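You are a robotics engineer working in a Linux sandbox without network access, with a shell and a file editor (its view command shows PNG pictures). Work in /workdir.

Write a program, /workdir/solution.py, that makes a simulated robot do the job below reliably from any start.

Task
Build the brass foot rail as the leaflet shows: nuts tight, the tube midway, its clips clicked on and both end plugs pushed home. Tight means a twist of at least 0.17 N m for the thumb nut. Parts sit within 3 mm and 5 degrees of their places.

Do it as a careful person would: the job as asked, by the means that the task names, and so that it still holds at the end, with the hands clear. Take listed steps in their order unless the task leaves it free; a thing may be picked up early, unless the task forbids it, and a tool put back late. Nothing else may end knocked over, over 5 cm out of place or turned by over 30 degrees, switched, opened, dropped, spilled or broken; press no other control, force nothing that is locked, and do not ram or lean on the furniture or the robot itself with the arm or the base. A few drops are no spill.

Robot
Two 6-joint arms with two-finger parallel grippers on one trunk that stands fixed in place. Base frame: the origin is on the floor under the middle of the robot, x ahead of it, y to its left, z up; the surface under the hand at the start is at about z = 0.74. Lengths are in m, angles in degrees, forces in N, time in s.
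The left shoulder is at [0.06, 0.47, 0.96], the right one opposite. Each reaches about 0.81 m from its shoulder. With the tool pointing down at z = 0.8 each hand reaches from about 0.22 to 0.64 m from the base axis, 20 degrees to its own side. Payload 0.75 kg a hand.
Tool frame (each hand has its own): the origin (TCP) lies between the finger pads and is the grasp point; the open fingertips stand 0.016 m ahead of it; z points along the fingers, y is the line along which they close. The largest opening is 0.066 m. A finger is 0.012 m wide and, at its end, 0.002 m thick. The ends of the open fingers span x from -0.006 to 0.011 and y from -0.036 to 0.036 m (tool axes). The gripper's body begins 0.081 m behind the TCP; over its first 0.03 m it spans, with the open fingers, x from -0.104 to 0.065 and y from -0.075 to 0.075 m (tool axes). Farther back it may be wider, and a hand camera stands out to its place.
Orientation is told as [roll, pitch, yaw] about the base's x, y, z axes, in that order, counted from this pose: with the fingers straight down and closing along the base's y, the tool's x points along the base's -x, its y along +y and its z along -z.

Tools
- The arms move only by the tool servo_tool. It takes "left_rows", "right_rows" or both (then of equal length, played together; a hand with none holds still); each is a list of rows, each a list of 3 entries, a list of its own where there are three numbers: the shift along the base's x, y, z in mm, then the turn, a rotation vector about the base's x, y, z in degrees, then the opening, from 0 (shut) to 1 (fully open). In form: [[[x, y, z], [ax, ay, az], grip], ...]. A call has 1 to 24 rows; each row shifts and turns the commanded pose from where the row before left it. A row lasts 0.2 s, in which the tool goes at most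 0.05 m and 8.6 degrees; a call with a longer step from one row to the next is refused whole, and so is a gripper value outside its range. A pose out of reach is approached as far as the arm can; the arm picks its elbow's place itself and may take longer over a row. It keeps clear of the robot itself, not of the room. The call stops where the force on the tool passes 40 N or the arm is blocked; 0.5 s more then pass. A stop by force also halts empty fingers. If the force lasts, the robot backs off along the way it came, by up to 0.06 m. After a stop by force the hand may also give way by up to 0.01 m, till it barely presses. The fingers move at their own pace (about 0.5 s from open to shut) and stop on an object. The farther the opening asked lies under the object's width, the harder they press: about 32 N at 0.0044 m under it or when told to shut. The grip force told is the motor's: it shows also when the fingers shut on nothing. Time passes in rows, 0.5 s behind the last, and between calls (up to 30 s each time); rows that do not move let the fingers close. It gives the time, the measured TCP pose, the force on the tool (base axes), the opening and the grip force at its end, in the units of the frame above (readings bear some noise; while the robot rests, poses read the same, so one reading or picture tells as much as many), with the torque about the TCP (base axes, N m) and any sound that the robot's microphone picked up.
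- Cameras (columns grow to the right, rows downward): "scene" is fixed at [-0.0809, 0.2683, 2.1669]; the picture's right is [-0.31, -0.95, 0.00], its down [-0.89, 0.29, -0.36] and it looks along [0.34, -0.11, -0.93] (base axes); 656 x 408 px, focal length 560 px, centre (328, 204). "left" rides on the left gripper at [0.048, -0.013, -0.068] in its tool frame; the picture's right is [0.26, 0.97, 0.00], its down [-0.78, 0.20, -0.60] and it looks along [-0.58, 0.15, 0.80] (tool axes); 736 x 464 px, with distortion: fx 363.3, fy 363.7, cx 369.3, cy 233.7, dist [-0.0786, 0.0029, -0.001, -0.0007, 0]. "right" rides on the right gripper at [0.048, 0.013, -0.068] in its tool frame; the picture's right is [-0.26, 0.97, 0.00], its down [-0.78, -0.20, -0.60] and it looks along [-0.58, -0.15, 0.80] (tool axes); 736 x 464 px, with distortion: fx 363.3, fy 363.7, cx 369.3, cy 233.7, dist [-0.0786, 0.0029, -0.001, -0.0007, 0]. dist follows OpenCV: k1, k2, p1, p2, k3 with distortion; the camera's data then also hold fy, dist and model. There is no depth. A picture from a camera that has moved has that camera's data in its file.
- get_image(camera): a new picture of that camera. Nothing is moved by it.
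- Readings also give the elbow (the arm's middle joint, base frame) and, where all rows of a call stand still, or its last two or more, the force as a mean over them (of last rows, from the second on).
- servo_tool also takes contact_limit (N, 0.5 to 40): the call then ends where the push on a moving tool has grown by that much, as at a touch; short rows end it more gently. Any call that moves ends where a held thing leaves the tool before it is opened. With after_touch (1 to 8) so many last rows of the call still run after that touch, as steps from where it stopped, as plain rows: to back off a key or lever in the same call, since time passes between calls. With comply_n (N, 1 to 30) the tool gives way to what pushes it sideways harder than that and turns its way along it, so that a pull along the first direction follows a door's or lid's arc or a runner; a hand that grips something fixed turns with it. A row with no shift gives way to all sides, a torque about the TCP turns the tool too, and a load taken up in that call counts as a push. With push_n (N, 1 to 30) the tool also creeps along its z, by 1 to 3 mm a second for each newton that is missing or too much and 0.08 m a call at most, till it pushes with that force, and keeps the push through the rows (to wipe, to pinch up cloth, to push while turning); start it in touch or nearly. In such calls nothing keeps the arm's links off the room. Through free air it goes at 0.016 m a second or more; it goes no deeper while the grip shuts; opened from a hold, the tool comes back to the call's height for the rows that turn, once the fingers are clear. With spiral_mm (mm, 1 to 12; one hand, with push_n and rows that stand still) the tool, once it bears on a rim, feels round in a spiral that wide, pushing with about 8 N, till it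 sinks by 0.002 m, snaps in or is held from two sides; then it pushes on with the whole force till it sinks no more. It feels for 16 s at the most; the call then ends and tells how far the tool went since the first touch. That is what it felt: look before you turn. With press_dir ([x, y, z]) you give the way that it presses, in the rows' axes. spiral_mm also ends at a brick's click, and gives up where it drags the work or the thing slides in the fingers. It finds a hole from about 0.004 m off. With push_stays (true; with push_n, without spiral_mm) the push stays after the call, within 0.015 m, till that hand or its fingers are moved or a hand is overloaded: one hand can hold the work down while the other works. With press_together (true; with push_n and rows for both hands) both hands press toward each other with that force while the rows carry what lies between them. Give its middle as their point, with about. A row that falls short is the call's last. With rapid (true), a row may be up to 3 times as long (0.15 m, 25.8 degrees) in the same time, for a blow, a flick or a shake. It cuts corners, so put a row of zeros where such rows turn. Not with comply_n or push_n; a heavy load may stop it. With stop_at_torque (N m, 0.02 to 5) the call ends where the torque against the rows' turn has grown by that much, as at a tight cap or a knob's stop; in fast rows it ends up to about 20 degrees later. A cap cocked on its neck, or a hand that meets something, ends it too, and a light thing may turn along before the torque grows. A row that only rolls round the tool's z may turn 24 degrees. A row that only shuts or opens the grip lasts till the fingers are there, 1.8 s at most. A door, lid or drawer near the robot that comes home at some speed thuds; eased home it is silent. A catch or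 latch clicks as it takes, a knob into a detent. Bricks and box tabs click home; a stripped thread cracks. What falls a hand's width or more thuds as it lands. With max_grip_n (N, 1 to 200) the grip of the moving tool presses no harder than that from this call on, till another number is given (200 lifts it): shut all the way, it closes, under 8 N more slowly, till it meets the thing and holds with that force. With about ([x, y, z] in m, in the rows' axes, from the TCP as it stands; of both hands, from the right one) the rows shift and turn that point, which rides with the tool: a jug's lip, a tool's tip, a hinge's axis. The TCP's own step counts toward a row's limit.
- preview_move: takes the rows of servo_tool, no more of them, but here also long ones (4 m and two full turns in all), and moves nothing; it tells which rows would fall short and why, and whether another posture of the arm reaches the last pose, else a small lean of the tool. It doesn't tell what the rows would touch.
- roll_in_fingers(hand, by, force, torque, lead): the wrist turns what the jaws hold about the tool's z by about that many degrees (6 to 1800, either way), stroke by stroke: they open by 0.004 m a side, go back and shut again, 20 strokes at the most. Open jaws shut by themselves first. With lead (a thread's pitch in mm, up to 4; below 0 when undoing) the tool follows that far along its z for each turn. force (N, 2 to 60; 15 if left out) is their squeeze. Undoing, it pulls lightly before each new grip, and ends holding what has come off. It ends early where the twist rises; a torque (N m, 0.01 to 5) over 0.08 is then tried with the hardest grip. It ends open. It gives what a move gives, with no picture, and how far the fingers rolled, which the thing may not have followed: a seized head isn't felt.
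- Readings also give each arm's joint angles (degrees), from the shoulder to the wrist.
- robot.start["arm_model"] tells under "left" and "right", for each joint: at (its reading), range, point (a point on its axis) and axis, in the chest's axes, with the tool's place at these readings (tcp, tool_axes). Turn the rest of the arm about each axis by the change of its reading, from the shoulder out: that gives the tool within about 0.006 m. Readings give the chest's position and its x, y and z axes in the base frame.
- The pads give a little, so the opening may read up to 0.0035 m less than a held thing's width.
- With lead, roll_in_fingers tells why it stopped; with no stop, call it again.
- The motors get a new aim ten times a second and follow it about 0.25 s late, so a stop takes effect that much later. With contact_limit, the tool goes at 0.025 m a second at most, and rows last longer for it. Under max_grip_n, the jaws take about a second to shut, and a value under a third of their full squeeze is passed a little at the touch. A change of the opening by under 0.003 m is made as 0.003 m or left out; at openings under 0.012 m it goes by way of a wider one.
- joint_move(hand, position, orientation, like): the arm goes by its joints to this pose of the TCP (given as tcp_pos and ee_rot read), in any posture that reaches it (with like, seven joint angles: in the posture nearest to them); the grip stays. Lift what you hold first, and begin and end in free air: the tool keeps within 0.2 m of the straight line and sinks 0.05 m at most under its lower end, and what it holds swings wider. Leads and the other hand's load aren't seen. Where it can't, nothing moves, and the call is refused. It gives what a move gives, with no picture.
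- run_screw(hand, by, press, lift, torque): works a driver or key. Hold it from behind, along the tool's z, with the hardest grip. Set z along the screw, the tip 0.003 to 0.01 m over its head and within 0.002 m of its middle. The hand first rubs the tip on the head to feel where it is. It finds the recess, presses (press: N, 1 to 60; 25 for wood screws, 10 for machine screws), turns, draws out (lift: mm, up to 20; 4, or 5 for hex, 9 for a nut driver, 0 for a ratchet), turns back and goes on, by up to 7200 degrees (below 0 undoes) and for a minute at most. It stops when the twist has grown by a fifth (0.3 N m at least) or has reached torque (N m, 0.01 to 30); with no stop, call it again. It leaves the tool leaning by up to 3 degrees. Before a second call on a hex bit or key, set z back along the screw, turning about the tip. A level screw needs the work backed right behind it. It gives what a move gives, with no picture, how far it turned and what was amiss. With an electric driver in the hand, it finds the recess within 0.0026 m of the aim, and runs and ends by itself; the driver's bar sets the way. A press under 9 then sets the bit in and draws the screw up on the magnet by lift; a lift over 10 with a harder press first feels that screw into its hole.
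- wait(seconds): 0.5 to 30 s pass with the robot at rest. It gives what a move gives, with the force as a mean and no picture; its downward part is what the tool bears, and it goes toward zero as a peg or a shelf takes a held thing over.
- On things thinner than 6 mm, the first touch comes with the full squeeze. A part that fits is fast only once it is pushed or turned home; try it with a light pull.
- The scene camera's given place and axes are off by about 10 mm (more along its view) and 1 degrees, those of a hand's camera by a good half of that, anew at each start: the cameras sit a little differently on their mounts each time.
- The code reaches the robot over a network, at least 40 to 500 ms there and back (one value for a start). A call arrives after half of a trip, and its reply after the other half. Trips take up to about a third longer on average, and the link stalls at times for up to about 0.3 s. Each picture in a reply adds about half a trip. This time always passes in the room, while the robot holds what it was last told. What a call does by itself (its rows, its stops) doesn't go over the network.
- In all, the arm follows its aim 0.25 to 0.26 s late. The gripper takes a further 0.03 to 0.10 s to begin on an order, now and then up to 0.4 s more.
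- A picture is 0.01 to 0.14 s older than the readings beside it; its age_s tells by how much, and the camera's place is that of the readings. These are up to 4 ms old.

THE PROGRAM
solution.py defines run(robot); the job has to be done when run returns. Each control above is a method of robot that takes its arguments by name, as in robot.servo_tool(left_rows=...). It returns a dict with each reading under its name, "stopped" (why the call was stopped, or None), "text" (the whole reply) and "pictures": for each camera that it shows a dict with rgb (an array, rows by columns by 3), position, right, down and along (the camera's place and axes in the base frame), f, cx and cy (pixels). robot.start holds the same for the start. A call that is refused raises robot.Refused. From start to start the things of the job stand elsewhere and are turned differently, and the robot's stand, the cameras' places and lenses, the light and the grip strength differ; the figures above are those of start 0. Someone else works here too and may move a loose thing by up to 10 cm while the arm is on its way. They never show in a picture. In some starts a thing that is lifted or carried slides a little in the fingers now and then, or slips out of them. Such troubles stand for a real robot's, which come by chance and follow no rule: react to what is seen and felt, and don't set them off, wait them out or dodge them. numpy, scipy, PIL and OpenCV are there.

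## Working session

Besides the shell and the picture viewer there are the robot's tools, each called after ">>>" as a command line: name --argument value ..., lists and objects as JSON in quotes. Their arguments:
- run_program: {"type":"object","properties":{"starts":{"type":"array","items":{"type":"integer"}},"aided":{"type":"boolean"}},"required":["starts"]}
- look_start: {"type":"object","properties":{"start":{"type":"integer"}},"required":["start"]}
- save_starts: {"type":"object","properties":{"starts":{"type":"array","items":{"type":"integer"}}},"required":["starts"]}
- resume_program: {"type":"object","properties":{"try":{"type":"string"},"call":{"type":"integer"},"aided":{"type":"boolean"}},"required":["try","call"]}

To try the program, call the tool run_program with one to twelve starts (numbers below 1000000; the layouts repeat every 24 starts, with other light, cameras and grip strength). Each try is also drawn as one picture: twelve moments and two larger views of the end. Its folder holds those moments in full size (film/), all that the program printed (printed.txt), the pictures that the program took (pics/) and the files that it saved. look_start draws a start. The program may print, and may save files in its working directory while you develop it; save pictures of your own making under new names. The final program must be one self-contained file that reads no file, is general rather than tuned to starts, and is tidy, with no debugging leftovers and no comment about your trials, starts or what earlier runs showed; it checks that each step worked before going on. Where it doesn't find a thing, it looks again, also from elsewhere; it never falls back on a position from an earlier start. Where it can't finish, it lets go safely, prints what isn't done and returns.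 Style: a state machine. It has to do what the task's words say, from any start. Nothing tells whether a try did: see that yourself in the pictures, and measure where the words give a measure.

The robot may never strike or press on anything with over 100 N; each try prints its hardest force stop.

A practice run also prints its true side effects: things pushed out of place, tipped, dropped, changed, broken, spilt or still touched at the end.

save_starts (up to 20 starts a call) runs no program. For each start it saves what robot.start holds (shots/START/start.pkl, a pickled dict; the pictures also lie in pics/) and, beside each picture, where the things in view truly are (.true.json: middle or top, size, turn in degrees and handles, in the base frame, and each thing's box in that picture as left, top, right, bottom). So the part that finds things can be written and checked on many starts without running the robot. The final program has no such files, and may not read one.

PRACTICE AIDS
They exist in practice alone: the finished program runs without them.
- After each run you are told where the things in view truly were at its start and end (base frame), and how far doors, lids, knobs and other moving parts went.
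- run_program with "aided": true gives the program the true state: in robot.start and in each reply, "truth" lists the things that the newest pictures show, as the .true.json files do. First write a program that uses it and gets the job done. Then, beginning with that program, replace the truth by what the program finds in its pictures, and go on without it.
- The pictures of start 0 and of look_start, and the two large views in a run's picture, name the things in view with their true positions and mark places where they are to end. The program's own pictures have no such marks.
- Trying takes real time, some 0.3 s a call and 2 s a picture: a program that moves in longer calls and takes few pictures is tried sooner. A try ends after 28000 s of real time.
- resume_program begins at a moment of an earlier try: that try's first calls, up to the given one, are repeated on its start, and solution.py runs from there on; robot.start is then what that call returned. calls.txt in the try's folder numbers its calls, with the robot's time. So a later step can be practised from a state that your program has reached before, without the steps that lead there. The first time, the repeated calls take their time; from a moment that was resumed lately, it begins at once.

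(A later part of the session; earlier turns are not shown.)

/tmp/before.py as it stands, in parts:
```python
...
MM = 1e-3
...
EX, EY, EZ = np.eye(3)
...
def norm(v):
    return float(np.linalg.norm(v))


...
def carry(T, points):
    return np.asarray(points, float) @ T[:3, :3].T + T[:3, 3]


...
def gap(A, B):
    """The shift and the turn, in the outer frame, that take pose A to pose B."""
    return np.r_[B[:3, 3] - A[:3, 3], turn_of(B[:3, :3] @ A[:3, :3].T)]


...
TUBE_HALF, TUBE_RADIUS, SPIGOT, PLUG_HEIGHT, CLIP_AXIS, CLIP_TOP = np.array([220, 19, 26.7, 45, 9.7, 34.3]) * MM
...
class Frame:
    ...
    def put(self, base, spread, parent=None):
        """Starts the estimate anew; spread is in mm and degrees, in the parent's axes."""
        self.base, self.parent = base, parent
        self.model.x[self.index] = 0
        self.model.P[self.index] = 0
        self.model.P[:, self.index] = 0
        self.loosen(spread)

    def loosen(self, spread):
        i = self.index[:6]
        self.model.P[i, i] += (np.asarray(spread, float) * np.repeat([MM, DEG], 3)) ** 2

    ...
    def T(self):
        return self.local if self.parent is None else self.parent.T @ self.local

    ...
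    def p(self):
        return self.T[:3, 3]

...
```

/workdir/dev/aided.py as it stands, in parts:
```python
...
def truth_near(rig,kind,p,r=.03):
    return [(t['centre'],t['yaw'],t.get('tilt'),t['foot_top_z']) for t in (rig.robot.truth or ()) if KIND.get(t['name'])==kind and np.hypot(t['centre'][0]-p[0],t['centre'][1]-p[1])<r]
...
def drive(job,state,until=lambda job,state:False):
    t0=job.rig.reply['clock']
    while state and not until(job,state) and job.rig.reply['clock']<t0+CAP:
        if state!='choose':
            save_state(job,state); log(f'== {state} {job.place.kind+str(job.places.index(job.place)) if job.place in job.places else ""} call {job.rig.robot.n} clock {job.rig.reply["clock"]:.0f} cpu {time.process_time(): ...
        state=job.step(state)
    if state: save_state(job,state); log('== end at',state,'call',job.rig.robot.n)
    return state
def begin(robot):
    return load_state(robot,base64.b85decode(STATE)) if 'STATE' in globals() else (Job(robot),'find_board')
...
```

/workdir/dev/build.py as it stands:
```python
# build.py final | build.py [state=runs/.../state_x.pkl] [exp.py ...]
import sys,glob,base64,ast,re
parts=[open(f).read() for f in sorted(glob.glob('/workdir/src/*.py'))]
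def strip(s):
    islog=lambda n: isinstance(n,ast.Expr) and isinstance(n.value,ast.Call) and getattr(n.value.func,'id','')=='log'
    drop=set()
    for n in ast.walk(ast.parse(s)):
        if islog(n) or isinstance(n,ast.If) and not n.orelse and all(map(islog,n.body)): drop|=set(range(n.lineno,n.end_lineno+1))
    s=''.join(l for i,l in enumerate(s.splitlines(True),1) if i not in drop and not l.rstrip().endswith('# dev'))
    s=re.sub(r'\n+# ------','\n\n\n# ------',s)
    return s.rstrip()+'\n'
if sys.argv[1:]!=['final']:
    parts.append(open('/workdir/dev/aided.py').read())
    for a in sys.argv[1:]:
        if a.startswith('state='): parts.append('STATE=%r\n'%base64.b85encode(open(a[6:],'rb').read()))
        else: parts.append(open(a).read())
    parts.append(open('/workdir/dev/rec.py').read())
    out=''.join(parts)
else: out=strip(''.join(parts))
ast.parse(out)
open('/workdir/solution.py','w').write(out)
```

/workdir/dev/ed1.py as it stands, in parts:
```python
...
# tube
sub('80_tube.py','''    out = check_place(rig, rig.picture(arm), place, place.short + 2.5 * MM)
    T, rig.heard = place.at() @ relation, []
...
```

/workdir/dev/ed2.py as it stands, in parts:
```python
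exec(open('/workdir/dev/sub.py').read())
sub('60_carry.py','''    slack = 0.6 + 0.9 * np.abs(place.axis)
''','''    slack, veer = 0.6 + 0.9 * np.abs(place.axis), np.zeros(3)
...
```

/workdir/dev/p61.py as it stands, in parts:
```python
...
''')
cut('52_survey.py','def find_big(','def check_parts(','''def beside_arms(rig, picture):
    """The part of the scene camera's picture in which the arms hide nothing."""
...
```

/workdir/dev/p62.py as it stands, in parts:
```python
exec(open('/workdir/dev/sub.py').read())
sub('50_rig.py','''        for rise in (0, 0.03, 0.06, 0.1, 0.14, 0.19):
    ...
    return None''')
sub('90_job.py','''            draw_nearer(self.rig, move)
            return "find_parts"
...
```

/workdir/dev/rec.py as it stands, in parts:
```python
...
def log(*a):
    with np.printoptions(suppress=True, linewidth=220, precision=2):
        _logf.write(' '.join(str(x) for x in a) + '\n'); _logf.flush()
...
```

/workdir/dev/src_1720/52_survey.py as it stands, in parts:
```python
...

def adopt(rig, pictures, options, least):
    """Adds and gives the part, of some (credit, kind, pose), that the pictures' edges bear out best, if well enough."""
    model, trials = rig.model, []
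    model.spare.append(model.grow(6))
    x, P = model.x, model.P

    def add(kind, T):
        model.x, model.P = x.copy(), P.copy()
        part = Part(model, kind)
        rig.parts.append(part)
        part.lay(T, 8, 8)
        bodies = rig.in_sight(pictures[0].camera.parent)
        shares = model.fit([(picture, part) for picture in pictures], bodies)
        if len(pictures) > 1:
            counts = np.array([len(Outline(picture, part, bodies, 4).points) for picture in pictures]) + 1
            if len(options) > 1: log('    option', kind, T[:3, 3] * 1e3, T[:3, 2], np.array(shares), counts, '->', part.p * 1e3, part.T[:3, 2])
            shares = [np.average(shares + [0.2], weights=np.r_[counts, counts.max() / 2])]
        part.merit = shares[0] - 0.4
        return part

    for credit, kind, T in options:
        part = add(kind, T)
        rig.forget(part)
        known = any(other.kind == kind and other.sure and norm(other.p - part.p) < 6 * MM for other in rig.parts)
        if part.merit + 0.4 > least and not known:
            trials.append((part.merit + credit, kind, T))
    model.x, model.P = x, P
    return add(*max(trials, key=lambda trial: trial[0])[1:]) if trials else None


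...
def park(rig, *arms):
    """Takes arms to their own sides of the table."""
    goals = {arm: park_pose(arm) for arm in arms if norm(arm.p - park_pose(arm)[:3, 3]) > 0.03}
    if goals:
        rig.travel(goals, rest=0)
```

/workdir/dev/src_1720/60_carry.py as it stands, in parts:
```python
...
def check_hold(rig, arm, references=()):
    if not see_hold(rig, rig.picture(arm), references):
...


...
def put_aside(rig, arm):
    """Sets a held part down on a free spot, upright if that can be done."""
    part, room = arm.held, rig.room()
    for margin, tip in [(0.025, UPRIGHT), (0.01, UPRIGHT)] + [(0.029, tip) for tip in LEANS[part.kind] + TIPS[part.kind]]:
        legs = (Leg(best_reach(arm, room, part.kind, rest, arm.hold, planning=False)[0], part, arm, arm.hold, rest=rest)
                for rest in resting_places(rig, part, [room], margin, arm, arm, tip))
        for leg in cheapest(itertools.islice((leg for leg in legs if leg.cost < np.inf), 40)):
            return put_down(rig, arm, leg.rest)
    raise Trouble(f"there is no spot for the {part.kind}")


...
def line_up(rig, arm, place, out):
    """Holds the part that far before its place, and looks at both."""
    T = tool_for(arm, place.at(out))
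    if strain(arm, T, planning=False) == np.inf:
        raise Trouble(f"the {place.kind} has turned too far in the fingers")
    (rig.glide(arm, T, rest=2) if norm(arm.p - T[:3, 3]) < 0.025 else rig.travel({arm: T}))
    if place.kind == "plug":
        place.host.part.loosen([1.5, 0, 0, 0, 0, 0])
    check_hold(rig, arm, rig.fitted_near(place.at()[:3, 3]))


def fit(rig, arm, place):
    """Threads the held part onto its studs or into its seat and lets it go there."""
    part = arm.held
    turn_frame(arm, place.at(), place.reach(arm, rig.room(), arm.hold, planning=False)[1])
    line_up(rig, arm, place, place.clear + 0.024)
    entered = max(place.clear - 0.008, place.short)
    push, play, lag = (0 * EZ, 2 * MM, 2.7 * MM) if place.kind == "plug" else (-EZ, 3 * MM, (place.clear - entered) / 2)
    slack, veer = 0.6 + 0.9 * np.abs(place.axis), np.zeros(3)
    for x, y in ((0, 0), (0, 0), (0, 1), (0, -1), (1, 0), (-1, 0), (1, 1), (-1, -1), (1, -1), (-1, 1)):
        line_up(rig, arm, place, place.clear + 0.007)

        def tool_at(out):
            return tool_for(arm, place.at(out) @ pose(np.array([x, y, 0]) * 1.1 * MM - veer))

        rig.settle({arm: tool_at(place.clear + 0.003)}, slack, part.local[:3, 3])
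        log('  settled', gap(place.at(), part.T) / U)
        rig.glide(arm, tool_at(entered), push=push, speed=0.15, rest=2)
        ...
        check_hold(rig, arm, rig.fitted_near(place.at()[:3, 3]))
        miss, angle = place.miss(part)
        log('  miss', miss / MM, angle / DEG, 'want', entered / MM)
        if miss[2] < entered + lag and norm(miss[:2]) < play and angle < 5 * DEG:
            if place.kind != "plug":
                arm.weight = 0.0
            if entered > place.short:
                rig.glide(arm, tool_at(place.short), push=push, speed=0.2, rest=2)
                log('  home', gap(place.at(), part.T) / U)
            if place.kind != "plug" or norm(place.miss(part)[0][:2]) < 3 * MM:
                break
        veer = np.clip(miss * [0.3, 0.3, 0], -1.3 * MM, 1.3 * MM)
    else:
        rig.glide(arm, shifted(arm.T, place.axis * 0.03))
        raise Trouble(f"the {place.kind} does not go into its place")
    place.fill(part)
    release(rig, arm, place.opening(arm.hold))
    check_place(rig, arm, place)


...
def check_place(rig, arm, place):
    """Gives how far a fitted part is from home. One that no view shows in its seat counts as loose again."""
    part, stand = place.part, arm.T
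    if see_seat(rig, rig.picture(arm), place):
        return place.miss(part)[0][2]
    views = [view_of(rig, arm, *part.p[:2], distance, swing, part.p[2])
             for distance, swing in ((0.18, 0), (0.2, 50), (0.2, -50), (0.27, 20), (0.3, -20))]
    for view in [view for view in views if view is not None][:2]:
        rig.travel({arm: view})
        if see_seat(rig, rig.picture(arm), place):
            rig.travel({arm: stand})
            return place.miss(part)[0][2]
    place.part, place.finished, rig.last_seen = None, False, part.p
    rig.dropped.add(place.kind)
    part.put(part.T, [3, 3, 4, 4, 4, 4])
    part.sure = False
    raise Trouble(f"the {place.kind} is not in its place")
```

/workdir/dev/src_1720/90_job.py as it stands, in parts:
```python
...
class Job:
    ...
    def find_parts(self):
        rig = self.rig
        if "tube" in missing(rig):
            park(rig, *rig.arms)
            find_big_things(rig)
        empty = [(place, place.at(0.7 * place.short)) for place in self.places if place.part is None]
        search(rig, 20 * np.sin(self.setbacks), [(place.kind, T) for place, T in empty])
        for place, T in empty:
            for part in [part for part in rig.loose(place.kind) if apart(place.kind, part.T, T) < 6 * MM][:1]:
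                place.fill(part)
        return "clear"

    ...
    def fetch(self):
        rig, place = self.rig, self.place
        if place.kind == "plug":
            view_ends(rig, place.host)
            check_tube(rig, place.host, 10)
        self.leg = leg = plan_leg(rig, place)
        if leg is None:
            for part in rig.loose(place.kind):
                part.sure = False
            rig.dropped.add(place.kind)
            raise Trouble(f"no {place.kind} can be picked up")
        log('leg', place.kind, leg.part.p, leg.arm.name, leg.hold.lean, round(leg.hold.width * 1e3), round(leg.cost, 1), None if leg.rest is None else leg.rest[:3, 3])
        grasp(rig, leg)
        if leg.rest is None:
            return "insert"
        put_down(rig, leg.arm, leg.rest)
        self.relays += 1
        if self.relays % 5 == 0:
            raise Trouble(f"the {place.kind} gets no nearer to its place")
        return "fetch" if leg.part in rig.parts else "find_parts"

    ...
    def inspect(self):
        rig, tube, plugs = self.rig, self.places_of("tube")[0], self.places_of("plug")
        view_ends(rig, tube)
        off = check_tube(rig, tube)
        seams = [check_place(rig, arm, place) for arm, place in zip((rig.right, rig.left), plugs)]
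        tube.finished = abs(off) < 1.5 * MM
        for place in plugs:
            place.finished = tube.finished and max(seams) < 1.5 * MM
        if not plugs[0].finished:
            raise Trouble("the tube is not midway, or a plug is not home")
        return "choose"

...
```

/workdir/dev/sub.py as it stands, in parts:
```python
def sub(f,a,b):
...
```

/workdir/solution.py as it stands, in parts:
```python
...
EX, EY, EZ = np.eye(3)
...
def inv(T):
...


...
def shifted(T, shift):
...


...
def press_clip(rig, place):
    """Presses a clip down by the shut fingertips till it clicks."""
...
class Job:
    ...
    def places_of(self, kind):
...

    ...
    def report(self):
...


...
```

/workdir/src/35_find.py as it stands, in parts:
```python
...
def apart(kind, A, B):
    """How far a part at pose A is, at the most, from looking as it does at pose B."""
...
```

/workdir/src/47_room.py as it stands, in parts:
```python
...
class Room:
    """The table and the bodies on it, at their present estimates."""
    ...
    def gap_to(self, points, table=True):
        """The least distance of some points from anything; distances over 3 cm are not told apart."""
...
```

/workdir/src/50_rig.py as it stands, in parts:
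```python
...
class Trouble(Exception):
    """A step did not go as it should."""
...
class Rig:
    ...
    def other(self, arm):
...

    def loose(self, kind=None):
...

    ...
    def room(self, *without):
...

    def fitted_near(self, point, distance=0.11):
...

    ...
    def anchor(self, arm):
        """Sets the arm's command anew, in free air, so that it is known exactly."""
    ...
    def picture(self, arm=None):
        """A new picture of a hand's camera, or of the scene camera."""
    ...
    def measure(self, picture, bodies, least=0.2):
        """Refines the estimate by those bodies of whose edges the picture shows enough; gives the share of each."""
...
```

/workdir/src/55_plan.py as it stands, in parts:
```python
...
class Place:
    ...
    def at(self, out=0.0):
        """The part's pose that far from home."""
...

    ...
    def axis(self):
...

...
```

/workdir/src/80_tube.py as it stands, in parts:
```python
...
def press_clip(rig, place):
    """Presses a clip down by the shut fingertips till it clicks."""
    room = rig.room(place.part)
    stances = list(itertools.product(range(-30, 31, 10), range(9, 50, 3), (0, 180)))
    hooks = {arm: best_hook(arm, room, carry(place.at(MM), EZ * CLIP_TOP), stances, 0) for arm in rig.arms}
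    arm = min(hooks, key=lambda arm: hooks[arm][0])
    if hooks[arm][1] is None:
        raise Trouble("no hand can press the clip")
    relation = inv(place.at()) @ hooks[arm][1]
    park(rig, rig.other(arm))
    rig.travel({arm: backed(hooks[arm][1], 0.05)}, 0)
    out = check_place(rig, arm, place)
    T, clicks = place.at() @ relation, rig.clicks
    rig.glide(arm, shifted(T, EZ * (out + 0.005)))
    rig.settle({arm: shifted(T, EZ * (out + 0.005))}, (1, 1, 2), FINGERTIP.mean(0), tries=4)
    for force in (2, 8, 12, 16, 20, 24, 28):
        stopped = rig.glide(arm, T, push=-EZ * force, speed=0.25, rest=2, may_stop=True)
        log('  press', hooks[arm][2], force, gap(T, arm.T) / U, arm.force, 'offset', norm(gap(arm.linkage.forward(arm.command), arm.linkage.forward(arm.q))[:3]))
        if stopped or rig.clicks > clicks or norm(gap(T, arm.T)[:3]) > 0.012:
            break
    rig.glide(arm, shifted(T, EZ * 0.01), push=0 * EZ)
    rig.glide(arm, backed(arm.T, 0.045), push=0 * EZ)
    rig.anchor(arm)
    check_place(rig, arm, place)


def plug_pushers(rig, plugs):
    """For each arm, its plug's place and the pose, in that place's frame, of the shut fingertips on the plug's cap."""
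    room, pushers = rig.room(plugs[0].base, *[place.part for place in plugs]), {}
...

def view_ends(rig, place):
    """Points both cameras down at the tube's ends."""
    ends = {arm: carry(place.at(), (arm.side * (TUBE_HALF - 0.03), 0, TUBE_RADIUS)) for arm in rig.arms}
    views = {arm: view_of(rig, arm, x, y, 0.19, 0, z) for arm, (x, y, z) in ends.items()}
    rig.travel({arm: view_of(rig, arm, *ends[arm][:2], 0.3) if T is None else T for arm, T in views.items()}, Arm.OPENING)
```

```bash
cd /workdir && python3 - <<'E'
exec(open('dev/sub.py').read())
# A: watcher
sub('60_carry.py','''    line_up(rig, arm, place, place.clear + 0.024)
    entered =''','''    line_up(rig, arm, place, place.clear + 0.024)
    watchers = [rig.other(arm)] if place.kind == "plug" and arm.side * place.axis[1] > 0 else []
    if watchers:
        view_ends(rig, place.host, watchers)
    entered =''')
sub('60_carry.py','''        check_hold(rig, arm, rig.fitted_near(place.at()[:3, 3]))
        miss, angle = place.miss(part)
''','''        check_hold(rig, arm, rig.fitted_near(place.at()[:3, 3]))
        watch_tube(rig, place, watchers)
        miss, angle = place.miss(part)
''')
sub('60_carry.py','''                log('  home', gap(place.at(), part.T) / U)
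            if place.kind != "plug" or norm(place.miss(part)[0][:2]) < 3 * MM:
                break
''','''                watch_tube(rig, place, watchers)
                log('  home', gap(place.at(), part.T) / U)
            if place.kind != "plug" or (np.abs(place.miss(part)[0]) < np.array([3, 3, 15]) * MM).all():
                break
''')
sub('60_carry.py','''def fit(rig, arm, place):''','''def watch_tube(rig, place, watchers):
    """Measures, at the tube's other end, how far a plug has pushed the tube along instead of going into it."""
    for arm in watchers:
        place.host.part.loosen([4, 0, 0, 0, 0, 0])
        rig.measure(rig.picture(arm), rig.fitted_near(arm.p, 0.15))
        log('  watch', place.host.miss(place.host.part)[0] / MM, truth_near(rig, 'tube', place.host.part.p))


def fit(rig, arm, place):''')
sub('80_tube.py','''def view_ends(rig, place):
    """Points both cameras down at the tube's ends."""
    ends = {arm: carry(place.at(), (arm.side * (TUBE_HALF - 0.03), 0, TUBE_RADIUS)) for arm in rig.arms}''','''def view_ends(rig, place, arms):
    """Points the arms' cameras down at their ends of the tube."""
    ends = {arm: carry(place.at(), (arm.side * (TUBE_HALF - 0.03), 0, TUBE_RADIUS)) for arm in arms}''')
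sub('90_job.py','view_ends(rig, place.host)','view_ends(rig, place.host, rig.arms)')
sub('90_job.py','view_ends(rig, tube)','view_ends(rig, tube, rig.arms)')
sub('60_carry.py','''    part, room = arm.held, rig.room()
    for margin, tip in''','''    part, room = arm.held, rig.room()
    park(rig, rig.other(arm))
    for margin, tip in''')
# B: phantom plug
sub('52_survey.py','''        if part.merit + 0.4 > least and not known:''','''        if part.merit + 0.4 > least and not known and not is_tube_end(rig, part):''')
sub('52_survey.py','''def adopt(rig, pictures''','''def is_tube_end(rig, part):
    """Whether what looks like a plug has its cap inside the tube, and so is only the tube's end."""
    cap = carry(part.T, [EZ * (SPIGOT + 3 * MM)])
    return part.kind == "plug" and Room([tube for tube in rig.parts if tube.kind == "tube"]).gap_to(cap, False) < 0


def adopt(rig, pictures''')
sub('90_job.py','''            for part in [part for part in rig.loose(place.kind) if apart(place.kind, part.T, T) < 6 * MM][:1]:''',
'''            near = max(place.most - place.short, 6 * MM)
            for part in [part for part in rig.loose(place.kind) if apart(place.kind, part.T, T) < near][:1]:''')
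# C: absent clip
sub('60_carry.py','''    place.part, place.finished, rig.last_seen = None, False, part.p
    rig.dropped.add(place.kind)
    part.put(part.T, [3, 3, 4, 4, 4, 4])
    part.sure = False
    raise Trouble(f"the {place.kind} is not in its place")
''','''    unseat(rig, place)
    raise Trouble(f"the {place.kind} is not in its place")


def unseat(rig, place):
    """Counts a fitted part as loose again, and as one that has to be looked for."""
    part = place.part
    place.part, place.finished, rig.last_seen = None, False, part.p
    rig.dropped.add(place.kind)
    part.put(part.T, [3, 3, 4, 4, 4, 4])
    part.sure = False
''')
sub('80_tube.py','''    """Presses a clip down by the shut fingertips till it clicks."""''','''    """Presses a clip down by the shut fingertips till it clicks. Where they sink to the tube, it has come off."""''')
sub('80_tube.py','''        if stopped or rig.clicks > clicks or norm(gap(T, arm.T)[:3]) > 0.012:
            break
''','''        sunk = force < 20 and rig.clicks <= clicks and arm.p[2] < T[2, 3] - 3 * MM
        if stopped or sunk or rig.clicks > clicks or norm(gap(T, arm.T)[:3]) > 0.012:
            break
''')
sub('80_tube.py','''    rig.anchor(arm)
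    check_place(rig, arm, place)
''','''    rig.anchor(arm)
    if sunk:
        unseat(rig, place)
        raise Trouble("the clip has come off")
    check_place(rig, arm, place)
''')
E
cat dev/aided.py dev/rec.py; grep -n "^==" runs/044_start214/log.txt | tail -16; ls runs/044_start214/*.pkl | tr '\n' ' '
```

```text
import time, pickle, zlib, base64, io
U = np.repeat([MM, DEG], 3)
KIND={'oak block':'block','rail bracket':'bracket','brass tube':'tube','end plug':'plug','thumb nut':'nut','saddle clip':'clip'}
def truth_near(rig,kind,p,r=.03):
    return [(t['centre'],t['yaw'],t.get('tilt'),t['foot_top_z']) for t in (rig.robot.truth or ()) if KIND.get(t['name'])==kind and np.hypot(t['centre'][0]-p[0],t['centre'][1]-p[1])<r]
class _P(pickle.Pickler):
    def persistent_id(s,o):
        if isinstance(o,type) and o.__name__ in ('Job','Rig','Arm','Frame','Part','Model','Place','Hold','Linkage','Lag','Leg'): return ('C',o.__name__)
        if isinstance(o,Shape): return ('S',[k for k,v in SHAPES.items() if v is o][0])
        if isinstance(o,Rec): return ('R',0)
def save_state(job,state):
    rig=job.rig; rig.reply={k:v for k,v in rig.reply.items() if k not in ('pictures','truth')}
    b=io.BytesIO(); _P(b).dump((job,state,rig.robot.n)); open(f'state_{rig.robot.n}.pkl','wb').write(zlib.compress(b.getvalue()))
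def load_state(robot,blob):
    class L(pickle.Unpickler):
        def persistent_load(s,i): return {'C':globals(),'S':SHAPES,'R':[robot]}[i[0]][i[1]]
    job,state,robot.n=L(io.BytesIO(zlib.decompress(blob))).load(); return job,state
CAP=3300
def drive(job,state,until=lambda job,state:False):
    t0=job.rig.reply['clock']
    while state and not until(job,state) and job.rig.reply['clock']<t0+CAP:
        if state!='choose':
            save_state(job,state); log(f'== {state} {job.place.kind+str(job.places.index(job.place)) if job.place in job.places else ""} call {job.rig.robot.n} clock {job.rig.reply["clock"]:.0f} cpu {time.process_time():.0f} n {len(job.rig.model.x)}')
        state=job.step(state)
    if state: save_state(job,state); log('== end at',state,'call',job.rig.robot.n)
    return state
def begin(robot):
    return load_state(robot,base64.b85decode(STATE)) if 'STATE' in globals() else (Job(robot),'find_board')
def run(robot):
    job,state=begin(robot); drive(job,state); job.report()
_adopt=adopt
def adopt(rig,pictures,options,least):
    part=_adopt(rig,pictures,options,least)
    if part: log('  new', part.kind, len(pictures), round(part.merit + .4, 2), carry(part.T, part.shape.middle) * 1e3, part.T[:3, 2], truth_near(rig, part.kind, part.p, .06))
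    return part


# ---- dev recorder
import pickle as _pk, time as _time, traceback as _tb
_logf = open('log.txt', 'w')
def log(*a):
    with np.printoptions(suppress=True, linewidth=220, precision=2):
        _logf.write(' '.join(str(x) for x in a) + '\n'); _logf.flush()
print = log
class Rec:
    def __init__(s, robot):
        s._r = robot; s.start = robot.start; s.Refused = robot.Refused; s._f = open('rec.pkl', 'wb'); s.n = 0; s.truth = None
        s._put('start', {}, robot.start)
    def _put(s, n, a, r):
        r = dict(r); s.truth = r.get('truth', s.truth)
        if 'pictures' in r: r['pictures'] = {c: {k: v for k, v in p.items() if k != 'rgb'} for c, p in r['pictures'].items()}
        _pk.dump((n, a, r), s._f); s._f.flush()
    def __getattr__(s, n):
        def f(**a):
            s.n += 1
            try: r = getattr(s._r, n)(**a)
            except s.Refused as e:
                log('REFUSED', n, e); s._put(n, a, {'refused': str(e)}); raise
            s._put(n, a, r)
            if r.get('clock', 0) > s.start['clock'] + CAP + 300: raise SystemError('cap')
            return r
        return f
    def note(s, **a): _pk.dump(('note', a, {}), s._f)
_run = run
def run(robot):
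    try: _run(Rec(robot))
    except Exception:
        log(_tb.format_exc()); raise
470:== insert clip10 call 678 clock 1415 cpu 79 n 158
485:== snap clip10 call 693 clock 1439 cpu 82 n 158
493:== fetch plug11 call 705 clock 1456 cpu 83 n 158
502:== insert plug11 call 718 clock 1476 cpu 85 n 158
530:== recover plug11 call 743 clock 1516 cpu 91 n 158
531:== find_parts plug11 call 743 clock 1516 cpu 91 n 158
542:== clear plug11 call 759 clock 1547 cpu 96 n 176
543:== fetch plug11 call 759 clock 1547 cpu 97 n 176
552:== insert plug11 call 772 clock 1571 cpu 99 n 176
568:== fetch plug12 call 788 clock 1596 cpu 102 n 176
581:== fetch plug12 call 810 clock 1638 cpu 106 n 176
594:== fetch plug12 call 832 clock 1677 cpu 109 n 176
603:== insert plug12 call 847 clock 1700 cpu 111 n 176
619:== press plug12 call 864 clock 1729 cpu 115 n 176
632:== inspect plug12 call 883 clock 1760 cpu 116 n 176
636:== leave plug12 call 890 clock 1768 cpu 118 n 176
runs/044_start214/rec.pkl runs/044_start214/state_0.pkl runs/044_start214/state_121.pkl runs/044_start214/state_135.pkl runs/044_start214/state_144.pkl runs/044_start214/state_155.pkl runs/044_start214/state_166.pkl runs/044_start214/state_181.pkl runs/044_start214/state_24.pkl runs/044_start214/state_253.pkl runs/044_start214/state_254.pkl runs/044_start214/state_281.pkl runs/044_start214/state_293.pkl runs/044_start214/state_305.pkl runs/044_start214/state_39.pkl runs/044_start214/state_424.pkl runs/044_start214/state_436.pkl runs/044_start214/state_451.pkl runs/044_start214/state_47.pkl runs/044_start214/state_509.pkl runs/044_start214/state_518.pkl runs/044_start214/state_528.pkl runs/044_start214/state_586.pkl runs/044_start214/state_609.pkl runs/044_start214/state_627.pkl runs/044_start214/state_64.pkl runs/044_start214/state_640.pkl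 runs/044_start214/state_655.pkl runs/044_start214/state_668.pkl runs/044_start214/state_678.pkl runs/044_start214/state_693.pkl runs/044_start214/state_705.pkl runs/044_start214/state_718.pkl runs/044_start214/state_72.pkl runs/044_start214/state_743.pkl runs/044_start214/state_759.pkl runs/044_start214/state_772.pkl runs/044_start214/state_788.pkl runs/044_start214/state_810.pkl runs/044_start214/state_832.pkl runs/044_start214/state_847.pkl runs/044_start214/state_864.pkl runs/044_start214/state_88.pkl runs/044_start214/state_883.pkl runs/044_start214/state_890.pkl runs/044_start214/state_97.pkl 
```

```bash
cd /workdir && cat > dev/e91.py <<'E'

def run(robot):
    global check_hold, check_place, watch_tube
    job,state=begin(robot); rig=job.rig
    _ch,_cp,_wt=check_hold,check_place,watch_tube
    S={'n':0,'bias':np.zeros(3)}
    def ch(rig,arm,refs=()):
        part=arm.held
        part.base=shifted(part.base,-S['bias']); S['bias']=np.zeros(3)
        _ch(rig,arm,refs)
        if S['n']<3 and part.kind=='plug':
            S['bias']=arm.T[2,:3]*3.2*MM; part.base=shifted(part.base,S['bias']); arm.hold.tool=inv(part.local)
    def wt(rig,place,w):
        S['n']+=1; _wt(rig,place,w)
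    check_hold,watch_tube=ch,wt
    drive(job,state); job.report()
    log('#### absent clip')
    place=job.places_of('clip')[0]; home=place.home; part=place.part; keep=(part.base,part.parent)
    place.home=shifted(home,EX*0.032)
    check_place=lambda *a:0.001
    try: press_clip(rig,place); log('no trouble')
    except Trouble as e: log('trouble',e)
    check_place=_cp; place.home=home
    log('#### false alarm clip')
    if place.part: unseat(rig,place)
    job.setbacks=1
    drive(job,'recover'); job.report()
    log('#### false alarm plug')
    place=job.places_of('plug')[1]; unseat(rig,place); job.setbacks=1
    drive(job,'recover'); job.report()
E
python3 dev/build.py state=runs/044_start214/state_718.pkl dev/e91.py; python3 -c "
import ast;ast.parse(open('/workdir/solution.py').read())"
```

```text
(no output)
```

>>> resume_program --try "044_start214" --call 718 --aided true

```text
start 214: the program ran to its end; ended at 3043 s after 888 calls; force stops 0; side effects: none; picture: runs/047_start214/film.png
truly, at the start (base frame, m): oak block middle [0.364, 0.398, 0.749], turned -99.0 degrees; rail bracket middle [0.417, -0.206, 0.766], turned -2.0 degrees; oak block middle [0.443, 0.532, 0.749], turned -15.0 degrees; rail bracket middle [0.591, -0.231, 0.766], turned -163.0 degrees; brass tube middle [0.33, 0.07, 0.771], turned 180.0 degrees; end plug middle [0.606, -0.058, 0.762], turned 32.0 degrees; end plug middle [0.575, -0.329, 0.762], turned 52.0 degrees; thumb nut middle [0.377, 0.251, 0.746], turned 175.0 degrees; thumb nut middle [0.273, 0.303, 0.746], turned 167.0 degrees; thumb nut middle [0.258, 0.187, 0.746], turned 45.0 degrees; thumb nut middle [0.402, 0.032, 0.746], turned -69.0 degrees; saddle clip middle [0.481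, 0.365, 0.757], turned 69.0 degrees; saddle clip middle [0.571, 0.457, 0.757], turned -110.0 degrees
truly, at the end (base frame, m): oak block middle [0.509, 0.206, 0.771], turned -90.0 degrees; rail bracket middle [0.509, -0.066, 0.807], turned 90.0 degrees; oak block middle [0.51, -0.064, 0.771], turned 90.0 degrees; rail bracket middle [0.509, 0.206, 0.807], turned -90.0 degrees; brass tube middle [0.509, 0.069, 0.832], turned 177.0 degrees; end plug middle [0.51, -0.147, 0.832], turned 0.0 degrees; end plug middle [0.509, 0.286, 0.832], turned -180.0 degrees; saddle clip middle [0.509, 0.206, 0.84], turned -90.0 degrees; saddle clip middle [0.509, -0.066, 0.84], turned 90.0 degrees
```

```bash
cd /workdir && cp dev/final_1730.py solution.py && grep -v -E "trial|option|^  hold|^search|^  at |width" runs/047_start214/log.txt | cut -c1-200 | head -150
```

```text
== insert plug11 call 718 clock 1476 cpu 3 n 158
  settled [ -0.23 -29.4    1.2    0.13   0.03  -0.07]
  entered [  2.68 -22.2   -0.74   0.09  -0.03  -0.66]
  watch [ 5.79  0.68 -0.38] [([0.509, 0.076, 0.832], -1.0, 90, [0.813, 0.851])]
  miss [-1.29 -2.87 27.49] 0.4454660447689622 want 18.7
  settled [ -1.32 -29.77   0.54   0.1    0.17   0.02]
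  entered [  1.53 -22.86   0.46   0.04   0.45  -0.31]
  watch [ 9.94  0.67 -0.38] [([0.509, 0.08, 0.832], -1.0, 90, [0.813, 0.851])]
  miss [-0.03 -1.78 27.91] 0.27524012944021004 want 18.7
  settled [ -1.05 -29.93  -0.96  -0.07   0.2   -0.22]
  entered [  0.16 -23.52  -3.01  -0.25   0.41  -0.52]
  watch [14.1   0.65 -0.4 ] [([0.509, 0.084, 0.832], -2.0, 90, [0.813, 0.851])]
  miss [-3.48 -0.48 28.1 ] 0.5893722615695635 want 18.7
  settled [  1.06 -28.87   1.27   0.19   0.3   -0.17]
  entered [  2.36 -22.94   0.02   0.06   0.18  -0.14]
  watch [18.59  0.64 -0.41] [([0.509, 0.089, 0.832], -7.0, 90, [0.813, 0.851])]
  miss [-0.39 -2.78 27.98] 0.0963646833973156 want 18.7
  settled [ -0.99 -28.89   1.35   0.06   0.07  -0.21]
  entered [ -1.29 -19.95   0.8   -0.06   0.2    0.09]
  watch [18.88  0.61 -0.43] [([0.509, 0.089, 0.832], -7.0, 90, [0.813, 0.851])]
  miss [ 0.31  0.78 19.86] 0.08967341202267962 want 18.7
  watch [18.89  0.61 -0.43] [([0.509, 0.089, 0.832], 1.0, 90, [0.813, 0.851])]
  home [-0.99 -7.42  0.52  0.09  0.05  0.06]
  check plug [('board', 0.57), ('tube', 0.0), ('plug', 0.61), ('clip', 0.65), ('nut', 0.52), ('nut', 0.56), ('bracket', 0.56), ('block', 0.64)] [-0.58 -0.14  7.14] 0.25807302028280144
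== fetch plug12 call 773 clock 1548 cpu 14 n 158
  check tube [0.7191914108640259, 0.7067056828003077] [19.03  0.61 -0.62] 0.0469011470265683 [([0.509, 0.089, 0.832], 3.0, 90, [0.813, 0.851])]
leg plug [ 0.58 -0.33  0.74] right 0 38 3.3 [0.3  0.   0.74]
  approach plug right 0.66 [-0.13 -0.18 -0.02 -0.   -0.   -0.  ]
  put down [-0.12 -0.21 -0.66 -0.16 -0.   -0.08]
== fetch plug12 call 794 clock 1586 cpu 18 n 158
  check tube [0.6905057784769932, 0.7066224999757851] [19.09  0.49 -0.83] 0.04317865677111718 [([0.509, 0.089, 0.832], 3.0, 90, [0.813, 0.851])]
leg plug [ 0.3  -0.    0.74] left 0 38 0.3 None
  ADRIFT left [-0.05  0.42  0.32  0.08  0.22 -0.01]
  approach plug left 0.79 [-0.18 -0.24 -0.08 -0.   -0.   -0.  ]
== insert plug12 call 809 clock 1608 cpu 20 n 158
  settled [ 0.89 30.08  0.1  -0.01 -0.31  0.1 ]
  entered [ 3.05 25.87  1.43 -0.11 -0.33  0.7 ]
  watch [17.95  0.48 -0.82] [([0.509, 0.088, 0.832], 162.0, 90, [0.813, 0.851])]
  miss [-1.83 -3.04 26.8 ] 0.7097761581017429 want 18.7
  settled [-0.83 31.23 -0.45  0.12 -0.11  0.06]
  entered [-0.92 21.22 -0.12 -0.1   0.07 -0.04]
  watch [17.89  0.48 -0.87] [([0.509, 0.087, 0.832], 40.0, 90, [0.813, 0.851])]
  miss [-0.11  0.82 21.64] 0.07626354509480031 want 18.7
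  settled [-1.13 29.52 -0.41 -0.1   0.09 -0.19]
  entered [-0.51 19.81  0.53 -0.11 -0.03 -0.19]
  watch [17.94  0.47 -0.92] [([0.509, 0.087, 0.832], 148.0, 90, [0.813, 0.851])]
  miss [-0.65  0.61 20.06] 0.2287519948390452 want 18.7
  watch [17.97  0.46 -0.94] [([0.509, 0.087, 0.832], 37.0, 90, [0.813, 0.851])]
  home [-0.69  8.6   0.56 -0.01 -0.17 -0.05]
  check plug [('board', 0.52), ('tube', 0.65), ('clip', 0.57), ('plug', 0.62), ('bracket', 0.64), ('block', 0.46), ('nut', 0.7)] [1.09 0.32 9.68] 0.30086574321248866
== press plug12 call 846 clock 1663 cpu 30 n 158
  check plug [('board', 0.56), ('tube', 0.5), ('plug', 0.64), ('clip', 0.35), ('nut', 0.56), ('nut', 0.39), ('bracket', 0.55), ('block', 0.62)] [-0.08  0.1   6.05] 1.283623653356419
  check plug [('board', 0.5), ('tube', 0.63), ('clip', 0.6), ('plug', 0.68), ('bracket', 0.62), ('block', 0.39), ('nut', 0.63)] [ 1.09  0.33 10.87] 0.38538043950335077
  press 3 [array([-2.4 ,  3.64, -0.51]), array([-0.36,  4.35, -0.3 ])] [array([-5.6, -2.9,  5.1]), array([ 1.5,  6.7, -5.7])]
  press 8 [array([-2.43,  3.53, -0.63]), array([-0.47,  4.17, -0.31])] [array([-6.7, -5.9,  1.5]), array([ 2.6, 11.4, -1.8])]
  press 13 [array([-2.46,  3.22, -0.75]), array([-0.57,  3.98, -0.42])] [array([ -6.3, -12.3,   2.6]), array([-4. , 13.6,  3.8])]
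  shift 0.0 3.6561771272332413
  shift -3.6561771272332413 1.5914846881027125
  shift -5.247661815335954 -0.6161082183450927
  shift -4.631553596990861 -0.8165539530003741
  shift -3.814999643990487 -0.9144479921642801
  shift -2.900551651826207 -0.9139588386243221
  shift -1.9865928132018849 -0.9093998150967175
== inspect plug12 call 864 clock 1694 cpu 32 n 158
  check tube [0.6752794274617453, 0.6505366701235201] [-0.7   0.48 -0.81] 0.1513910498046009 [([0.509, 0.069, 0.832], 0.0, 90, [0.813, 0.851])]
  check plug [('board', 0.77), ('tube', 0.69), ('plug', 0.72), ('clip', 0.62), ('nut', 0.85), ('nut', 0.0), ('bracket', 0.64), ('block', 0.54)] [-0.3  -0.11 -0.06] 0.2124405768133214
  check plug [('board', 0.59), ('tube', 0.64), ('clip', 0.58), ('plug', 0.73), ('bracket', 0.59), ('nut', 0.0), ('block', 0.39), ('nut', 0.0)] [ 0.21 -0.09  0.84] 0.10004173109657229
== leave plug12 call 871 clock 1701 cpu 34 n 158
the foot rail is built
#### absent clip
  press (0, 24, 0) 2 [-1.94 -2.33 -2.21 -0.45  0.21 -0.12] [1.9 2.4 3.4] offset 0.00840115711957303
  press (0, 24, 0) 8 [-4.43 -4.14 -5.55 -0.98  0.94 -0.08] [-7.7 -7.6  3.3] offset 0.004309021773827474
trouble the clip has come off
#### false alarm clip
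== recover plug12 call 879 clock 1720 cpu 35 n 158
== find_parts plug12 call 879 clock 1720 cpu 35 n 158
  new clip 3 0.56 [513.07 -67.78 840.02] [0.01 0.   1.  ] [([0.509, -0.066, 0.84], 90.0, 0, [0.823, 0.858])]
== clear plug12 call 887 clock 1734 cpu 37 n 176
== snap clip9 call 887 clock 1734 cpu 37 n 176
  check clip [('board', 0.8), ('tube', 0.51), ('plug', 0.8), ('nut', 0.0), ('nut', 0.65), ('bracket', 0.63), ('block', 0.61), ('clip', 0.67)] [ 0.1  -0.18  0.03] 0.5690598397749763
  press (0, 18, 0) 2 [ 0.31 -0.16  1.08 -0.06 -0.09  0.05] [-5.  -3.9  4.7] offset 0.0021654319784860025
  press (0, 18, 0) 8 [ 0.41 -0.27  0.99 -0.06 -0.08  0.05] [ 5.5  4.8 11.5] offset 0.007547446586820503
  press (0, 18, 0) 12 [ 0.21 -0.59  0.99 -0.25  0.15  0.04] [-2.7 -2.4 11.1] offset 0.015660745359119373
  press (0, 18, 0) 16 [-2.68 -2.61  0.38 -0.89  0.92  0.03] [ 5.4  3.7 10.7] offset 0.009007043712438082
  press (0, 18, 0) 20 [-4.57 -4.03 -0.34 -1.48  1.47  0.1 ] [ 4.8  3.8 18.3] offset 0.020781509724952654
  press (0, 18, 0) 24 [-6.16 -4.93 -0.63 -1.6   1.63 -0.  ] [ 5.7  6.1 20.1] offset 0.02376621649443532
  press (0, 18, 0) 28 [-5.96 -5.04 -0.62 -1.6   1.63 -0.  ] [-12.6 -10.   29.6] offset 0.048814856088617346
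  check clip [('board', 0.8), ('tube', 0.51), ('plug', 0.79), ('nut', 0.0), ('nut', 0.58), ('bracket', 0.68), ('block', 0.55), ('clip', 0.6)] [ 0.14 -0.1   0.19] 0.8133040197270797
== leave plug12 call 902 clock 1756 cpu 38 n 176
the foot rail is built
#### false alarm plug
== recover plug12 call 903 clock 1760 cpu 38 n 176
== find_parts plug12 call 903 clock 1760 cpu 38 n 176
  new plug 1 0.51 [532.13 312.71 763.93] [-0.91 -0.33  0.26] [([0.509, 0.286, 0.832], -180.0, 90, [0.807, 0.857])]
  NO ROUTE [15. 15.] [-6.99 -8.89 -2.17 -4.15 -6.26 -8.74 -3.15 -6.26 -9.17]
  NO ROUTE [14.78 15.  ] [-13.01 -14.98  -3.52  -5.48  -7.48  -9.99  -4.5   -7.48 -10.42]
  new plug 1 0.6 [506.95 309.62 765.23] [ 0.91 -0.25  0.32] [([0.509, 0.286, 0.832], -180.0, 90, [0.807, 0.857])]
  ADRIFT left [ 0.02 -0.74 -0.09 -0.04 -0.02 -0.05]
  new plug 1 0.56 [580.35 307.3  766.49] [ 0.03  0.04 -1.  ] []
== clear plug12 call 988 clock 1919 cpu 65 n 176
== fetch plug12 call 988 clock 1919 cpu 65 n 176
  check tube [0.5604155820284605, 0.674261091165923] [-0.88  0.42 -0.78] 0.2044187063918098 [([0.509, 0.069, 0.832], 148.0, 90, [0.813, 0.851])]
fetch: no plug can be picked up
== recover plug12 call 991 clock 1923 cpu 66 n 176
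== find_parts plug12 call 991 clock 1923 cpu 66 n 176
  new plug 1 0.54 [531.16 313.53 762.85] [-0.95 -0.28  0.15] [([0.509, 0.286, 0.832], 180.0, 90, [0.808, 0.856])]
  NO ROUTE [15. 15.] [-5.16 -7.79 -1.01 -3.29 -5.53 -8.18 -2.12 -5.53 -8.64]
  NO ROUTE [15. 15.] [-11.74 -14.5   -2.82  -5.24  -7.64 -10.47  -4.03  -7.64 -11.01]
  new plug 1 0.51 [507.83 309.66 764.36] [ 0.92 -0.28  0.28] [([0.509, 0.286, 0.832], 180.0, 90, [0.808, 0.856])]
  ADRIFT right [-0.04 -0.84 -0.19 -0.08  0.04 -0.1 ]
  new plug 1 0.53 [581.85 308.19 766.68] [ 0.05  0.04 -1.  ] []
== clear plug12 call 1074 clock 2081 cpu 90 n 176
== fetch plug12 call 1074 clock 2081 cpu 90 n 176
  check tube [0.5335361202068368, 0.694931595304567] [-0.91  0.37 -0.68] 0.24365538685042476 [([0.509, 0.069, 0.832], 148.0, 90, [0.813, 0.851])]
fetch: no plug can be picked up
== recover plug12 call 1077 clock 2084 cpu 91 n 176
== find_parts plug12 call 1077 clock 2084 cpu 91 n 176
  new plug 1 0.51 [530.02 309.01 764.12] [-0.09  0.06 -0.99] [([0.509, 0.286, 0.832], 180.0, 90, [0.808, 0.856])]
  new clip 1 0.59 [524.83 330.98 757.15] [0. 0. 1.] []
  ADRIFT left [ 0.07 -0.51 -0.01 -0.01 -0.25  0.01]
  new clip 1 0.59 [484.6  340.84 757.16] [-0. -0.  1.] []
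  new plug 1 0.51 [590.77 309.25 756.83] [-0.94 -0.34  0.07] []
== clear plug12 call 1156 clock 2218 cpu 111 n 176
== fetch plug12 call 1156 clock 2218 cpu 111 n 176
  check tube [0.5622061149877069, 0.6653200064761929] [-0.87  0.37 -0.77] 0.2645699551598415 [([0.509, 0.069, 0.832], 148.0, 90, [0.813, 0.851])]
fetch: no plug can be picked up
== recover plug12 call 1159 clock 2222 cpu 112 n 176
== find_parts plug12 call 1159 clock 2222 cpu 112 n 176
  new plug 1 0.43 [529.96 302.13 764.07] [-0.09 -0.03 -1.  ] [([0.509, 0.286, 0.832], 180.0, 90, [0.808, 0.856])]
  new clip 1 0.58 [531.03 325.93 757.15] [-0.  0.  1.] []
  new plug 1 0.45 [604.93 299.17 756.85] [-0.96 -0.28  0.07] []
  new plug 1 0.52 [ 650.07 -548.2   757.72] [-0.15  0.98  0.15] []
  new plug 1 0.44 [590.06 310.16 763.33] [-0.05 -0.14 -0.99] []
  ADRIFT left [ 0.04 -0.48  1.4   0.12 -0.64  0.07]
  ADRIFT right [ 0.01 -0.06  0.5   0.01 -0.18  0.03]
== clear plug12 call 1252 clock 2390 cpu 137 n 176
== fetch plug12 call 1252 clock 2390 cpu 137 n 176
  check tube [0.5206476155937796, 0.7012559480745377] [-0.89  0.36 -0.74] 0.27365445230865243 [([0.509, 0.069, 0.832], 148.0, 90, [0.813, 0.851])]
fetch: no plug can be picked up
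== recover plug12 call 1255 clock 2395 cpu 138 n 176
== find_parts plug12 call 1255 clock 2395 cpu 138 n 176
  new plug 1 0.41 [532.87 299.69 759.09] [-0.96 -0.22  0.14] [([0.509, 0.286, 0.832], 180.0, 90, [0.808, 0.856])]
  NO ROUTE [15. 15.] [-30.51 -24.96  -1.56  -3.95  -6.51  -9.47  -2.75  -6.51 -10.01]
  new plug 1 0.58 [526.51 318.88 764.3 ] [-0.92 -0.33  0.2 ] [([0.509, 0.286, 0.832], 180.0, 90, [0.808, 0.856])]
  new plug 1 0.71 [596.3  311.7  758.35] [-0.96 -0.25  0.12] []
== clear plug12 call 1338 clock 2544 cpu 166 n 176
== fetch plug12 call 1338 clock 2544 cpu 166 n 176
  check tube [0.4966696858038086, 0.6855046911065109] [-0.91  0.32 -0.66] 0.27287604997240245 [([0.509, 0.069, 0.832], 148.0, 90, [0.813, 0.851])]
fetch: no plug can be picked up
== recover plug12 call 1341 clock 2550 cpu 167 n 176
```

```bash
cd /workdir && cmp solution.py runs/046_start241/solution.py && echo identical && cp -r src dev/src_untested_1825
python3 - <<'E'
import glob,os,cv2,numpy as np
def pics(d): return sorted(glob.glob(d+'/pics/*.png'),key=lambda f:int(os.path.basename(f).split('_')[0]))
ims=[]
for s in range(241,252):
    P=pics(f'runs/046_start{s}')
    for side in ('left','right'):
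        f=[p for p in P if side in p][-1]
        im=cv2.rotate(cv2.imread(f),cv2.ROTATE_180)[164:464,130:660]
        im=cv2.resize(im,(396,224),interpolation=cv2.INTER_AREA); cv2.putText(im,f'{s} {side}',(5,15),0,.55,(0,0,255),2); ims.append(im)
while len(ims)%4: ims.append(np.zeros_like(ims[0]))
cv2.imwrite('v/a.png',np.vstack([np.hstack(ims[i:i+4]) for i in range(0,len(ims),4)]))
E
cat runs/046_start2{4,5}?/printed.txt | grep -E "slipped" | wc -l; grep -l slipped runs/046_start*/printed.txt
```

```text
identical
9
runs/046_start240/printed.txt
runs/046_start242/printed.txt
runs/046_start243/printed.txt
runs/046_start247/printed.txt
runs/046_start249/printed.txt
```

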